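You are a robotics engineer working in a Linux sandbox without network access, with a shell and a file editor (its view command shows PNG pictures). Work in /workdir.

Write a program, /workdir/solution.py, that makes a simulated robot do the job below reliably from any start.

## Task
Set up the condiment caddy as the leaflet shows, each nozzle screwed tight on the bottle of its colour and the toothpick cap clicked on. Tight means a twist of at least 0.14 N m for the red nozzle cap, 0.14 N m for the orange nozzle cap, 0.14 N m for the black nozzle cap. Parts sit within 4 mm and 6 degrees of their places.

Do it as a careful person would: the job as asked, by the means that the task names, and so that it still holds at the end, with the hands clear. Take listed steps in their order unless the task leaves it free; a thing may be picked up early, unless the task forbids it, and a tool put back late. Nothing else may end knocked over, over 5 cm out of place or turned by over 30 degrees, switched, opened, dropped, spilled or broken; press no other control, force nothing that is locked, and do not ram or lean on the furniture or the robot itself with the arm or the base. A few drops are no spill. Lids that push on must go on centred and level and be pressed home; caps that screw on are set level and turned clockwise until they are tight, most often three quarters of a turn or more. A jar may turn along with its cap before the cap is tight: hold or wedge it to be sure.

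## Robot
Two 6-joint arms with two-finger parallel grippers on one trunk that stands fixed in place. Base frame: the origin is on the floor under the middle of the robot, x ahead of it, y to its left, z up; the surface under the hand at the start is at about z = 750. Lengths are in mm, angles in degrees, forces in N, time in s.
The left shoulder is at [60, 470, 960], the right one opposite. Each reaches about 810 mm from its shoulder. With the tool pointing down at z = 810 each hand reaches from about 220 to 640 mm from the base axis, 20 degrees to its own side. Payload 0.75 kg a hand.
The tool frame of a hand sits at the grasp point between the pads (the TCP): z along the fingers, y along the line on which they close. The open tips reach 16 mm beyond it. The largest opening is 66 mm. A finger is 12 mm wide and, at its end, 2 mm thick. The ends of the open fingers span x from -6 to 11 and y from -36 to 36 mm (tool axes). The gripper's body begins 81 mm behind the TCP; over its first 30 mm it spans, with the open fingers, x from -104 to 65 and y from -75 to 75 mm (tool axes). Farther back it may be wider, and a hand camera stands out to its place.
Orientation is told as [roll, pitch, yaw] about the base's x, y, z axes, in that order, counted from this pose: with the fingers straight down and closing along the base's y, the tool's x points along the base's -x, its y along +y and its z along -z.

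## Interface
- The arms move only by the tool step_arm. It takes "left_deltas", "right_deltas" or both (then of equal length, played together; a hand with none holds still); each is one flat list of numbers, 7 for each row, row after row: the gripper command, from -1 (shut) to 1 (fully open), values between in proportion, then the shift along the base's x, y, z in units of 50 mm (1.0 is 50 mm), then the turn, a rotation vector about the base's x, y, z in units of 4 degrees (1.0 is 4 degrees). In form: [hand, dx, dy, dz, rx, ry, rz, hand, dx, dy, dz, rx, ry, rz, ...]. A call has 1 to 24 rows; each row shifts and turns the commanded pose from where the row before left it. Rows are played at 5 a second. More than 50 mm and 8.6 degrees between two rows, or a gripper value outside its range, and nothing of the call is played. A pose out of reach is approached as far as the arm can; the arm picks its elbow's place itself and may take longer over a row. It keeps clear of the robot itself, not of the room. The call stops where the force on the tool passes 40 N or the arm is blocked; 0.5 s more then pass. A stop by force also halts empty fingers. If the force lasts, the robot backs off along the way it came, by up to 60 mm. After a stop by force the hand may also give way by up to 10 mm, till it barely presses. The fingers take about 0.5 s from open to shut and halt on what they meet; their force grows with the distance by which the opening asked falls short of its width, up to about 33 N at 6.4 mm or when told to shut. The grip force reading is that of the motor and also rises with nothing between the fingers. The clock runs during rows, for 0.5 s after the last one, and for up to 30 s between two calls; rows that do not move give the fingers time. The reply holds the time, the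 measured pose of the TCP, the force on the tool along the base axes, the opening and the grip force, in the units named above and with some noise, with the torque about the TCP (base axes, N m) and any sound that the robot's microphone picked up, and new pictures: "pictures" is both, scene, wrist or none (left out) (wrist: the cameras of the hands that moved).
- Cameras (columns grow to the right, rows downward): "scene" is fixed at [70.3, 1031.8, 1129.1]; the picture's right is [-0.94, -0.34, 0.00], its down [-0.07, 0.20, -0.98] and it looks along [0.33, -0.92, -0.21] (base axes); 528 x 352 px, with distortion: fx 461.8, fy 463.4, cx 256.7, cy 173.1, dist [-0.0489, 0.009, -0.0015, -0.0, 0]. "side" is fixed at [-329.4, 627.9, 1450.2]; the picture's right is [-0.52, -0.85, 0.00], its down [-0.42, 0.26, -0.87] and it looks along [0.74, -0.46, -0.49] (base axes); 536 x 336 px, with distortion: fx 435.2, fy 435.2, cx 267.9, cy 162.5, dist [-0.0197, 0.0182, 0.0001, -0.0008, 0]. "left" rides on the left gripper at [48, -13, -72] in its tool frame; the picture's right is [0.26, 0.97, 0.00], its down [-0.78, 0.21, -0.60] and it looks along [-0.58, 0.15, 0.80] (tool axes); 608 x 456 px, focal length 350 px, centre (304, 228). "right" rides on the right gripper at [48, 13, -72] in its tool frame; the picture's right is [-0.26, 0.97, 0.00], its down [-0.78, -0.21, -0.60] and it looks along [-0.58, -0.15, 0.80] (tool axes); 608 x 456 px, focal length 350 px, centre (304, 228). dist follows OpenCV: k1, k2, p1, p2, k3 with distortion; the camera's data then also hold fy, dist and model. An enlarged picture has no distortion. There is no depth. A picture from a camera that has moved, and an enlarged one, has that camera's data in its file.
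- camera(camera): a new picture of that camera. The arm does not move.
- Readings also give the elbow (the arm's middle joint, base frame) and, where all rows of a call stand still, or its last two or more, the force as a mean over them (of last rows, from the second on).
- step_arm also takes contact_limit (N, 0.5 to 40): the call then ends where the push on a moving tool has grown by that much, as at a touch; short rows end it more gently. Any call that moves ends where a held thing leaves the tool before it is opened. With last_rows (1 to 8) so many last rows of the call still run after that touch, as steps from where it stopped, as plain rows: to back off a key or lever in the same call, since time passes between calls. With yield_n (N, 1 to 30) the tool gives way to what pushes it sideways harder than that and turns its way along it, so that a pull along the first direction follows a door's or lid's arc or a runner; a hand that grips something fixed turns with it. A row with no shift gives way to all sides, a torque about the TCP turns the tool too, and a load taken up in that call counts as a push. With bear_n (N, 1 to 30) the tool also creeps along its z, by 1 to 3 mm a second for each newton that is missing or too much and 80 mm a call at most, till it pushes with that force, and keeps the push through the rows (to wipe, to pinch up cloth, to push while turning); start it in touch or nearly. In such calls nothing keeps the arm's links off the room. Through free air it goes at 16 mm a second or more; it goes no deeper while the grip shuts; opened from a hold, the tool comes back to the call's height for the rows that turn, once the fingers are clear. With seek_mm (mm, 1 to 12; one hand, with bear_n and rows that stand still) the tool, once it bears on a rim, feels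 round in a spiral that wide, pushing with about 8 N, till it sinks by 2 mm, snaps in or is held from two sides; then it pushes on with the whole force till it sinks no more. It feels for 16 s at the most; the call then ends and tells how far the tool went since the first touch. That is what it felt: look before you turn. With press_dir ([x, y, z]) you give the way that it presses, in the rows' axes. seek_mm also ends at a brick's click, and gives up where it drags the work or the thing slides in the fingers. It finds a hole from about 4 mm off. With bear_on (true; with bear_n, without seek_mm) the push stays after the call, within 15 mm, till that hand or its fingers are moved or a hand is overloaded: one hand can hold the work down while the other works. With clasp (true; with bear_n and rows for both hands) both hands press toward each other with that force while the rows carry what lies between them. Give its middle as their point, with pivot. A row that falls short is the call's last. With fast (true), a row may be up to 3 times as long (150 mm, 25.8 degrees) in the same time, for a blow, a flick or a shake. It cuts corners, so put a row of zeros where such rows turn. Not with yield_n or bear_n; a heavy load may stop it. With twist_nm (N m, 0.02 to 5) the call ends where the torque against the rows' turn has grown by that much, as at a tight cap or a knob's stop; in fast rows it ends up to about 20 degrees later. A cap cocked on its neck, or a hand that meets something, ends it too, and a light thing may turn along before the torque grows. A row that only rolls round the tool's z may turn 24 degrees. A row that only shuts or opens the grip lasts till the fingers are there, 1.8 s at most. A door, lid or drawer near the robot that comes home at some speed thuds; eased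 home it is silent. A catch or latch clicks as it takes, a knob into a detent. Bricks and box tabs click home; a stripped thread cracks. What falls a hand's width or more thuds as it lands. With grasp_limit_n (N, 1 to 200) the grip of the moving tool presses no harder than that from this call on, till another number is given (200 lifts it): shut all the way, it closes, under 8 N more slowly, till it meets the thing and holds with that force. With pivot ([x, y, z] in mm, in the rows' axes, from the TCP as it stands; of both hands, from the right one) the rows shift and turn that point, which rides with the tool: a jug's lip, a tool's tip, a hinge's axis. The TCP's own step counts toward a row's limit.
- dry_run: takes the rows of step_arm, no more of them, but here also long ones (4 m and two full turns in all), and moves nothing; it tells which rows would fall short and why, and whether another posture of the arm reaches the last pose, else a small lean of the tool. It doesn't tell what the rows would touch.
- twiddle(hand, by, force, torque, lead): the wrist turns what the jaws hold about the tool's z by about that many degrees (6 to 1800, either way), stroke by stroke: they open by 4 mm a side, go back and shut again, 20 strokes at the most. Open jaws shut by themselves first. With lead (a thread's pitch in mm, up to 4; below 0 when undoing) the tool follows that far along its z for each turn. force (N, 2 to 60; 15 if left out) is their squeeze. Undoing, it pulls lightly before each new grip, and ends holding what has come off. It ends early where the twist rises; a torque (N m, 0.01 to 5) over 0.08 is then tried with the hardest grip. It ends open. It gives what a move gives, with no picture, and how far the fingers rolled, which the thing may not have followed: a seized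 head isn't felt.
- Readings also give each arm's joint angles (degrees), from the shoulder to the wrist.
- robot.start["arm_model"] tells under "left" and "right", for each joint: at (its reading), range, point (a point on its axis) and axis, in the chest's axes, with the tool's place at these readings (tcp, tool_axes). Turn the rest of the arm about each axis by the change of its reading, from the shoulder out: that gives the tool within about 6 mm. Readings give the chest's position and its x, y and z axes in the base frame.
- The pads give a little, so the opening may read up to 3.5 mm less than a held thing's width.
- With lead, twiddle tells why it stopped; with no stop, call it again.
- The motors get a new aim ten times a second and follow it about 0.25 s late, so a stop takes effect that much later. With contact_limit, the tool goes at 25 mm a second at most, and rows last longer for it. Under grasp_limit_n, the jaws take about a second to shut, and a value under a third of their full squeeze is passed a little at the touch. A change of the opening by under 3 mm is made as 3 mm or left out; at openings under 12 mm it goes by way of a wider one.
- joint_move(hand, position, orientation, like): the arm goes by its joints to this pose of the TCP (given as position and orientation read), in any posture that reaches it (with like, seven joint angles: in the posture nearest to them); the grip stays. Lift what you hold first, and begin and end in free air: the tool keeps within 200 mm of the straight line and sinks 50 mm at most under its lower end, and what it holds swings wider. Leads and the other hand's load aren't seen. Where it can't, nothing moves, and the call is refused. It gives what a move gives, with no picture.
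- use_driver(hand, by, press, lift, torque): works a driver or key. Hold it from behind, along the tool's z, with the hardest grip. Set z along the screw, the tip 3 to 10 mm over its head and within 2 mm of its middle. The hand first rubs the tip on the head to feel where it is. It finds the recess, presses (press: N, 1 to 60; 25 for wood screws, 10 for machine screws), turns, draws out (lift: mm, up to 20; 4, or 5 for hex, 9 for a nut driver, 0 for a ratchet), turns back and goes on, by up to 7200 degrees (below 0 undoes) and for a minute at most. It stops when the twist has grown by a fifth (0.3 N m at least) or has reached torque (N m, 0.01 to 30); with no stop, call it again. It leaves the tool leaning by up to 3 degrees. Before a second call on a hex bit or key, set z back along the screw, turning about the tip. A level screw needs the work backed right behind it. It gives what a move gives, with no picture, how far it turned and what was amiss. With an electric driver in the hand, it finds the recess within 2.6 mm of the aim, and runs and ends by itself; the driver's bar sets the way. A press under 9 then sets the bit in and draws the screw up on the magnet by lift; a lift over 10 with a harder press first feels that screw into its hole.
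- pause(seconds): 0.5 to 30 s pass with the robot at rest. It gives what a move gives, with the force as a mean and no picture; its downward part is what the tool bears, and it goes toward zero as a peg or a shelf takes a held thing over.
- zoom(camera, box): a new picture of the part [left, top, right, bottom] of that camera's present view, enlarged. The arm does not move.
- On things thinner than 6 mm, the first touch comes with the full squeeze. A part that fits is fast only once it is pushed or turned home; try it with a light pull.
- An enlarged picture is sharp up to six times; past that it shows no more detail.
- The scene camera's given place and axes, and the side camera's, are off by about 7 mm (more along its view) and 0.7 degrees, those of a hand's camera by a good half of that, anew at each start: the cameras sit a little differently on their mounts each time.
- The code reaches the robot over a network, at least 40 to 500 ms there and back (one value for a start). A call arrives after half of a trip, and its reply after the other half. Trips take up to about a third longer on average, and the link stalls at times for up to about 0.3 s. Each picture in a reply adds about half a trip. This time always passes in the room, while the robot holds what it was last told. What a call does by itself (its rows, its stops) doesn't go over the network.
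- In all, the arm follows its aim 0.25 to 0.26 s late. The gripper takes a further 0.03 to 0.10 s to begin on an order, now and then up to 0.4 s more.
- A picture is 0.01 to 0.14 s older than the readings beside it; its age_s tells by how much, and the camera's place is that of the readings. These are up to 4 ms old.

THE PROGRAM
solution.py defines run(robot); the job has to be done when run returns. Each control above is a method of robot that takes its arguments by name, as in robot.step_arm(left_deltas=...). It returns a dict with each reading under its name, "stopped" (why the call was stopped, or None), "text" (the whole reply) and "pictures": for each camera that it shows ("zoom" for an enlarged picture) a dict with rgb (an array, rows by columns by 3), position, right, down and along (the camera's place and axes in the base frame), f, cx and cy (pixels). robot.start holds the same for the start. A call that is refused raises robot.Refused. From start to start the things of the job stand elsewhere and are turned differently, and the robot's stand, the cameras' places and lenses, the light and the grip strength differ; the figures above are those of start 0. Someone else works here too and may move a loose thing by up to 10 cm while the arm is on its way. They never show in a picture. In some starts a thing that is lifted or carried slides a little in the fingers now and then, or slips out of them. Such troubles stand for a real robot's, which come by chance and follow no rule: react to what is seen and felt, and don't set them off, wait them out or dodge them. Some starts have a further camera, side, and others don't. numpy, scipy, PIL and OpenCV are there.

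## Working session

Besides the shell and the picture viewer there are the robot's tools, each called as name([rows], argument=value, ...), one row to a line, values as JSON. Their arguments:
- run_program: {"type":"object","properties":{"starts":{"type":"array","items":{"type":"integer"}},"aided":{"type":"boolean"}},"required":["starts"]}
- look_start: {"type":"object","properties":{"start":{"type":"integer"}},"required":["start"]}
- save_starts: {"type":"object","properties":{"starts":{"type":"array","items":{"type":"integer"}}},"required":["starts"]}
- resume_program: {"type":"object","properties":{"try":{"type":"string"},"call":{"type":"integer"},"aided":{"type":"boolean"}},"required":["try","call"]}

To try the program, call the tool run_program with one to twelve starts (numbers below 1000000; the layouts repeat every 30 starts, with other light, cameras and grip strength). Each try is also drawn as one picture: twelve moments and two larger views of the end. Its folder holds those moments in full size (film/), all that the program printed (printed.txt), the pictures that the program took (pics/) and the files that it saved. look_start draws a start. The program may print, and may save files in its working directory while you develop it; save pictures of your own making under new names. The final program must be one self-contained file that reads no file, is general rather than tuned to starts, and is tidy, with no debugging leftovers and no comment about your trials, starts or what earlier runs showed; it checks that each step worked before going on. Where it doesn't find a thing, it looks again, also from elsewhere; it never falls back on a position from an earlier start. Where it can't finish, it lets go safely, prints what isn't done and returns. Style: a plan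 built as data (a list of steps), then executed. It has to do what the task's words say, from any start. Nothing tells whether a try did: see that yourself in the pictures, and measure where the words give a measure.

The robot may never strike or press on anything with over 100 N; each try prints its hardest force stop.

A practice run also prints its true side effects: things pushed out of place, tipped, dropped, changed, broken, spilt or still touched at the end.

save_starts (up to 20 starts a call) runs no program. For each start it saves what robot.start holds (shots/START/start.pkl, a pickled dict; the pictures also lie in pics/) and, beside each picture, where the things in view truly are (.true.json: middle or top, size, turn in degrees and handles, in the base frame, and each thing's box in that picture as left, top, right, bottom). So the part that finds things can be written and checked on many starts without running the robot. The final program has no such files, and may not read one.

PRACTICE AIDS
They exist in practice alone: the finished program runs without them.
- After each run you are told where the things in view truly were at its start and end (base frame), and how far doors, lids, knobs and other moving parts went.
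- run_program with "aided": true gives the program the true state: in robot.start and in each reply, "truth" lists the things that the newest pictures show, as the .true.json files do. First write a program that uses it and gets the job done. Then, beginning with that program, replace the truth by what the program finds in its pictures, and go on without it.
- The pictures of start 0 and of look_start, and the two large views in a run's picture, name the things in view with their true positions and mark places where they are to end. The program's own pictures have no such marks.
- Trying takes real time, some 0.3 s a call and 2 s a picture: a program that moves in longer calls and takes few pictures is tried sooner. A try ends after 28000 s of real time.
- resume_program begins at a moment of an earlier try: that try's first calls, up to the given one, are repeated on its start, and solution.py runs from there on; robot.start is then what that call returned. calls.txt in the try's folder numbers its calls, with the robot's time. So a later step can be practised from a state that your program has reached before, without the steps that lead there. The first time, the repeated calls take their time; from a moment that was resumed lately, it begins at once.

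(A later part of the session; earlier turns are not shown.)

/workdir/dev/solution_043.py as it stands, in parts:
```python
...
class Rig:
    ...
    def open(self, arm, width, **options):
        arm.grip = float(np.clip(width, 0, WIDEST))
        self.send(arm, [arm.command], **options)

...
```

View /workdir/dev/t.png

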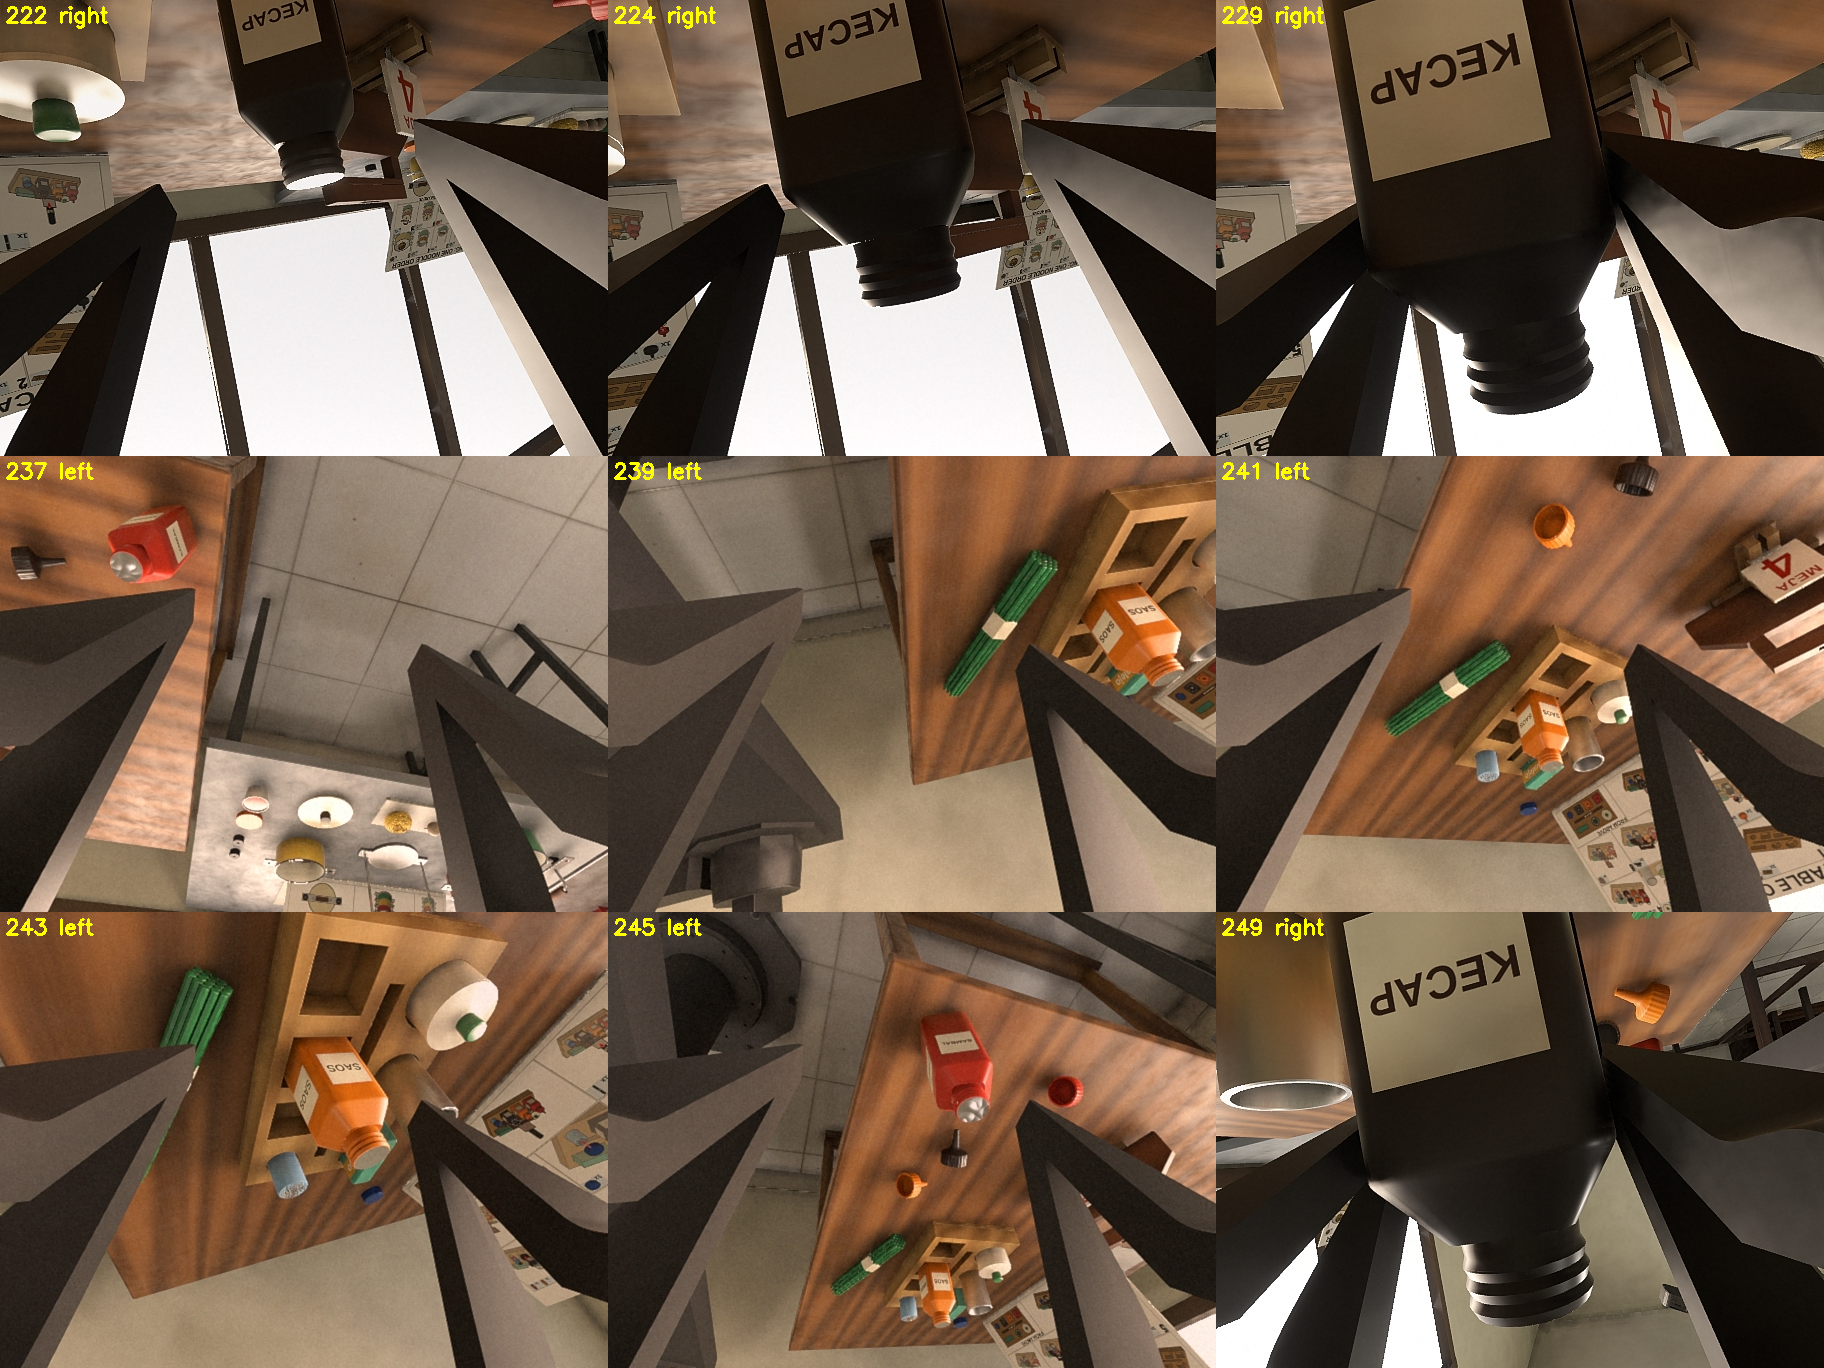

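```bash
cd /workdir && cat > solution.py <<'EOF'
def run(robot):
    print(robot.start["text"][:1500])
    r = robot.pause(seconds=1)
    print(r["text"][:1200])
    for c in ("scene", "side"):
        try:
            robot.camera(camera=c)
        except Exception as e:
            print(e)
EOF
sed -n 120,176p src/50_motion.py
```

```text
        if arm is not None:
            other = self.other(arm)
            centres, radii = other.balls(other.q, other.opening)
            keep = (radii > 0) | (np.arange(len(radii)) % 7 == 0)
            balls = centres[keep], radii[keep] + 30
            but = (*but, arm.load)
        but = [rider for thing in but if thing for rider in self.riders(thing)]
        return Obstacles([*self.room.items(), *self.unknown, *self.placed(but)], balls, self.leeway)

    def call(self, control, **arguments):
        try:
            self.reply = getattr(self.robot, control)(**arguments)
        except self.robot.Refused as refusal:
            raise Trouble(f"a call was refused: {refusal}") from refusal
        self.snaps += bool(re.search("heard.*(snap|click)", self.reply["text"]))
        for arm in self.arms:
            arm.read(self.reply)
            if arm.load is not None:
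                self.move(arm.load, arm.tool() @ arm.hold)
        return self.reply

    def send(self, arm, commands, **options):
        """Plays one row for each commanded pose; returns why it was stopped, if it was."""
        for k in range(0, len(commands), 24):
            batch, rows = commands[k:k + 24], []
            for A, B in zip([arm.command, *batch], batch):
                rows += [2 * arm.grip / WIDEST - 1, *(B[:3, 3] - A[:3, 3]) / 50,
                         *rotvec(B[:3, :3] @ A[:3, :3].T) / (4 * DEG)]
            reply = self.call("step_arm", **{arm.name + "_deltas": list(map(float, rows))}, **options)
            arm.command = batch[-1]
            stopped = reply["stopped"] or ("out of reach" in reply["text"] and "out of reach")
            if stopped:
                arm.restart()
                self.bumps += bool(re.search("force|blocked", stopped))
            if arm.load is not None and not arm.holds(arm.grasp.width):
                raise Lost(arm.load)
            if stopped:
                return stopped
        return None

    def paced(self, arm, first, path, speed, rest):
        """Commands that go on from one through joint angles at an even pace, then rest for some rows."""
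        rises = abs(np.diff([q[1] for q in (arm.aim, *path)]))
        poses = [first, *map(arm.command_for, path)]
        lengths = [max(norm(B[:3, 3] - A[:3, 3]) / (speed / 5),
                       norm(rotvec(B[:3, :3] @ A[:3, :3].T)) / (8 * DEG * min(1, speed / 100)),
                       rise / arm.shoulder_pace(q) * (1 + self.bumps / 2), 1e-6)
                   for A, B, q, rise in zip(poses, poses[1:], path, rises)]
        marks = np.r_[0, np.cumsum(lengths)]
        ticks = np.linspace(0, marks[-1], 2 + int(marks[-1]))[1:]
        places = np.interp(ticks, marks, np.arange(len(poses)))
        commands = [blend(poses[k], poses[k + 1], t - k)
                    for t in places for k in [min(int(t), len(poses) - 2)]]
        return commands + commands[-1:] * rest

    def play(self, arm, path, speed=200.0, rest=0, **options):
        return self.send(arm, self.paced(arm, arm.command, path, speed, rest), **options)
```

resume_program(try="043_start127", call=233, aided=true)

```text
start 127: the program ran to its end; ended at 500 s after 3 calls; force stops 2, the hardest at 40 N; side effects: cd soy is still touched; picture: runs/044_start127/film.png
truly, at the start (base frame, mm): condiment caddy middle [586.0, -138.0, 767.0], turned -92.0 degrees; handle board middle [708.0, 164.0, 813.0], turned -112.0 degrees; table number middle [662.0, 182.0, 793.0], turned -112.0 degrees; chilli sauce bottle middle [408.0, 312.0, 810.0], turned -67.0 degrees; tomato sauce bottle middle [489.0, 244.0, 810.0], turned 178.0 degrees; soy sauce bottle middle [594.0, 48.0, 810.0], turned 35.0 degrees; relish pot middle [532.0, -335.0, 776.0], turned 99.0 degrees; pot lid middle [420.0, -372.0, 763.0], turned -24.0 degrees; chopstick cup middle [539.0, -473.0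, 795.0], turned -122.0 degrees; chopstick bundle middle [433.0, -141.0, 763.0], turned 159.0 degrees; toothpick jar middle [742.0, -373.0, 781.0], turned -118.0 degrees; tissue box middle [400.0, -493.0, 781.0], turned -55.0 degrees; red nozzle cap middle [577.0, 285.0, 762.0], turned -1.0 degrees; orange nozzle cap middle [450.0, 93.0, 762.0], turned -12.0 degrees; black nozzle cap middle [473.0, 177.0, 762.0], turned 95.0 degrees; toothpick jar cap middle [756.0, -438.0, 757.0], turned -127.0 degrees
truly, at the end (base frame, mm): condiment caddy middle [588.0, -136.0, 767.0], turned -92.0 degrees; handle board middle [708.0, 164.0, 813.0], turned -112.0 degrees; table number middle [662.0, 182.0, 793.0], turned -112.0 degrees; chilli sauce bottle middle [408.0, 312.0, 810.0], turned -67.0 degrees; tomato sauce bottle middle [546.0, -101.0, 818.0], turned 89.0 degrees; soy sauce bottle middle [585.0, 35.0, 812.0], turned 34.0 degrees; relish pot middle [636.0, -45.0, 784.0], turned -157.0 degrees; pot lid middle [635.0, -45.0, 817.0], turned 79.0 degrees; chopstick cup middle [633.0, -123.0, 803.0], turned -48.0 degrees; chopstick bundle middle [433.0, -141.0, 763.0], turned 159.0 degrees; toothpick jar middle [540.0, -233.0, 789.0], turned -135.0 degrees; tissue box middle [629.0, -216.0, 789.0], turned 87.0 degrees; red nozzle cap middle [577.0, 288.0, 762.0], turned 25.0 degrees; orange nozzle cap middle [450.0, 96.0, 762.0], turned 14.0 degrees; black nozzle cap middle [476.0, 177.0, 762.0], turned 69.0 degrees; toothpick jar cap middle [756.0, -438.0, 757.0], turned -127.0 degrees
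time: 497.3
left_position: [332.3, 439.9, 1071.5]
left_orientation: [0.8, -3.1, -1.0]
left_wrist_force: [2.3, -0.8, 1.7]
left_mean force: [2.68, -1.14, 1.72]
left_wrist_torque: [0.13, 0.17, 0.01]
left_opening: 66.1
left_grasp_force: 0.0
left_joint angles: [7.1, -18.0, 0.0, 106.7, -1.1, 88.4, 6.1]
left_elbow: [24.1, 474.0, 1264.0]
right_position: [589.5, 31.8, 834.9]
right_orientation: [-0.6, -45.2, 34.7]
right_wrist_force: [1.0, 1.2, -0.8]
right_mean force: [1.22, 1.27, -0.92]
right_wrist_torque: [-0.05, 0.09, 0.0]
right_opening: 45.4
right_grasp_force: 20.6
right_joint angles: [45.7, 64.4, 0.0, 37.2, -14.9, 34.8, 20.2]
right_elbow: [267.1, -257.7, 1036.0]
left joints allow a turn about the tool's z of: [180.0, -160.0]
chest position: [-0.1, -0.1, 959.9]
chest axes: [[1.0, 0.0, 0.0], [0.0, 1.0, 0.0], [0.0, 0.0, 1.0]]
stops so far: 2, the hardest at 40 N
time: 499.2
left_position: [332.3, 440.0, 1071.4]
left_orientation: [0.8, -3.1, -1.0]
left_wrist_force: [2.0, -0.9, 2.3]
left_mean force: [2.37, -0.86, 1.91]
left_wrist_torque: [0.09, 0.13, 0.0]
left_opening: 66.1
left_grasp_force: 0.1
left_joint angles: [7.1, -18.1, 0.0, 106.7, -1.1, 88.4, 6.1]
left_elbow: [24.1, 474.0, 1264.0]
right_position: [589.4, 31.8, 834.7]
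right_orientation: [-0.6, -45.2, 34.7]
right_wrist_force: [0.8, 0.3, -0.8]
right_mean force: [1.21, 1.0, -1.21]
right_wrist_torque: [-0.06, 0.07, -0.04]
right_opening: 45.4
right_grasp_force: 20.9
right_joint angles: [45.7, 64.4, 0.0, 37.2, -14.9, 34.7, 20.2]
right_elbow: [267.1, -257.7, 1036.0]
chest position: [-0.1, -0.1, 959.9]
chest axes: [[1.0, 0.0, 0.0], [0.0, 1.0, 0.0], [0.0, 0.0, 1.0]]
stops so far: 2, the hardest at 40 N
```

```bash
cd /workdir && cp solution.py dev/peek.py && cp dev/solution_043.py solution.py
```

```text
(no output)
```

```bash
cd /workdir && cat > dev/chk.py <<'EOF'
"""chk.py FILE: lines 'start; x y z turn; ...' in the order of the run output -> offsets from the pockets"""
import sys,numpy as np
N="handle card red orange black pot lid cup sticks jar tissue rnoz onoz bnoz cap".split()
P=[(0,0,813,180),(0,0,889,180),(-99,-44,818,90),(-33,-44,818,90),(33,-44,818,90),(-92,44,784,0),(-92,44,817,0),(-16,44,803,0),(-16,44,862,0),(99,-44,789,0),(78,44,789,180),(-99,-44,888,0),(-33,-44,888,0),(33,-44,888,0),(99,-44,819,0)]
for l in open(sys.argv[1]):
    s,*r=l.split(';');r=np.array([[float(v) for v in x.split()] for x in r]);c=r[0];a=np.radians(c[3])
    R=np.array([[np.cos(a),np.sin(a)],[-np.sin(a),np.cos(a)]])
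    d=[np.hypot(*(R@(q[:2]-c[:2])-p[:2])) for q,p in zip(r[1:],P)];z=[abs(q[2]-p[2]) for q,p in zip(r[1:],P)]
    t=[abs((q[3]-c[3]+p[3]/2)%p[3]-p[3]/2) if p[3] else 0 for q,p in zip(r[1:],P)]
    print(s,len(r),'worst offset %.1f (%s)  height %.0f  turn %.0f (%s)'%(max(d),N[np.argmax(d)],max(z),max(t),N[np.argmax(t)]))
EOF
cat > dev/e043.txt <<'EOF'
120;494 -158 767 -91;494 -158 813 89;496 -158 889 -91;450 -59 818 179;451 -123 818 -1;449 -191 818 -92;538 -66 784 27;538 -65 817 145;537 -142 803 34;537 -143 862 -165;447 -256 789 78;537 -236 789 88;450 -59 888 0;451 -123 888 0;449 -191 888 0;447 -256 819 0
121;469 -65 767 -86;469 -66 813 -86;469 -66 889 -86;417 32 818 3;422 -36 818 3;426 -100 818 -176;505 30 784 0;506 29 817 0;511 -46 803 0;513 -47 862 0;432 -166 789 0;518 -139 789 94;417 32 888 0;422 -36 888 0;426 -100 888 0;432 -166 819 0
122;440 -143 767 -90;440 -143 813 -90;441 -144 889 -90;396 -44 818 -1;396 -110 818 -90;396 -176 818 89;484 -51 784 0;484 -50 817 0;483 -126 803 0;484 -127 862 0;395 -241 789 0;482 -222 789 90;396 -44 888 0;396 -110 888 0;396 -176 888 0;395 -241 819 0
123;525 -104 767 98;526 -103 813 98;526 -104 889 98;582 -195 818 96;572 -130 818 -83;563 -66 818 -82;495 -202 784 0;496 -201 817 0;485 -126 803 0;483 -128 862 0;555 1 789 0;470 -34 789 97;582 -195 888 0;572 -130 888 0;563 -66 888 0;555 1 819 0
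124;502 -30 767 -116;502 -30 813 -116;502 -29 889 -116;506 79 818 -113;477 19 818 -28;448 -41 818 -28;582 34 784 0;583 34 817 0;549 -35 803 0;548 -36 862 0;420 -100 789 0;509 -118 789 -115;506 79 888 0;477 19 888 0;448 -41 888 0;420 -100 819 0
125;408 -41 767 -90;408 -42 813 -90;408 -43 889 -90;365 58 818 88;364 -8 818 179;364 -74 818 179;453 50 784 0;452 50 817 0;451 -26 803 0;450 -27 862 0;363 -140 789 0;451 -118 789 90;365 58 888 0;364 -8 888 0;364 -74 888 0;363 -140 819 0
126;460 -237 767 1;461 -237 813 1;460 -237 889 1;361 -282 818 -1;429 -281 818 -90;493 -280 818 2;368 -195 784 0;368 -194 817 0;444 -193 803 0;446 -193 862 0;560 -279 789 0;537 -192 789 1;361 -282 888 0;429 -281 888 0;493 -280 888 0;560 -279 819 0
127;588 -137 767 -92;588 -136 813 -92;588 -136 889 -92;546 -36 818 -3;544 -102 818 87;542 -169 818 89;636 -45 784 0;635 -45 817 0;632 -121 803 0;630 -121 862 0;540 -233 789 0;629 -216 789 87;546 -36 888 0;544 -102 888 0;542 -169 888 0;540 -233 819 0
128;429 -99 767 -93;429 -99 813 87;427 -100 889 87;389 3 818 -3;386 -65 818 89;384 -130 818 89;478 -8 784 0;479 -8 817 0;475 -85 803 0;474 -86 862 0;380 -197 789 0;469 -180 789 -93;389 3 888 0;386 -65 888 0;384 -130 888 0;380 -197 819 0
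129;538 -39 767 83;538 -39 813 -97;538 -39 889 -97;568 -144 818 82;576 -78 818 -97;584 -13 818 174;483 -124 784 0;483 -124 817 0;491 -49 803 0;490 -48 862 0;594 53 789 0;505 44 789 83;568 -144 888 0;576 -78 888 0;584 -13 888 0;594 53 819 0
130;544 -108 767 -83;544 -109 813 -83;542 -108 889 -83;488 -15 818 -83;496 -82 818 -172;504 -147 818 9;577 -12 784 0;577 -13 817 0;587 -87 803 0;587 -88 862 0;513 -211 789 0;599 -181 789 97;488 -15 888 0;496 -82 888 0;504 -147 888 0;513 -211 819 0
131;504 -15 767 89;504 -15 813 -91;505 -15 889 89;545 -115 818 -4;546 -50 818 -1;548 17 818 87;458 -105 784 0;459 -105 817 0;458 -29 803 0;458 -29 862 0;551 82 789 0;462 64 789 -92;545 -115 888 0;546 -50 888 0;548 17 888 0;551 82 819 0
EOF
python dev/chk.py dev/e043.txt; cmp solution.py dev/solution_043.py && echo same; grep -n "def shoulder_pace" -A12 src/30_arm.py
```

```text
120 16 worst offset 2.4 (lid)  height 0  turn 1 (black)
121 16 worst offset 1.8 (red)  height 0  turn 1 (red)
122 16 worst offset 2.2 (tissue)  height 0  turn 1 (red)
123 16 worst offset 2.1 (sticks)  height 0  turn 2 (red)
124 16 worst offset 2.2 (tissue)  height 0  turn 3 (red)
125 16 worst offset 2.8 (sticks)  height 0  turn 2 (red)
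126 16 worst offset 2.8 (sticks)  height 0  turn 2 (red)
127 16 worst offset 3.0 (sticks)  height 0  turn 1 (red)
128 16 worst offset 2.2 (card)  height 0  turn 2 (orange)
129 16 worst offset 2.8 (sticks)  height 0  turn 1 (red)
130 16 worst offset 2.1 (tissue)  height 0  turn 2 (black)
131 16 worst offset 2.1 (cup)  height 0  turn 3 (red)
same
157:    def shoulder_pace(self, q):
158-        """How far the shoulder may rise in a row: near full stretch, its lag reads as a large force."""
159-        slack = max(LONGEST + 8 - norm(chain(q)[1]), 6)
160-        return 0.066 * DEG * slack * (1 if self.load else 2.5)
161-
162-    def joints_at(self, picture):
163-        tool = camera_pose(picture) @ inverse(self.given_mount)
164-        return unchain(shifted(tool, -self.shoulder))
165-
166-    def frame(self, points):
167-        """The part of the hand's picture that shows some points."""
168-        view = View(self.picture, self.tool() @ self.mount)
169-        pixels = view.project(points)[0]
```

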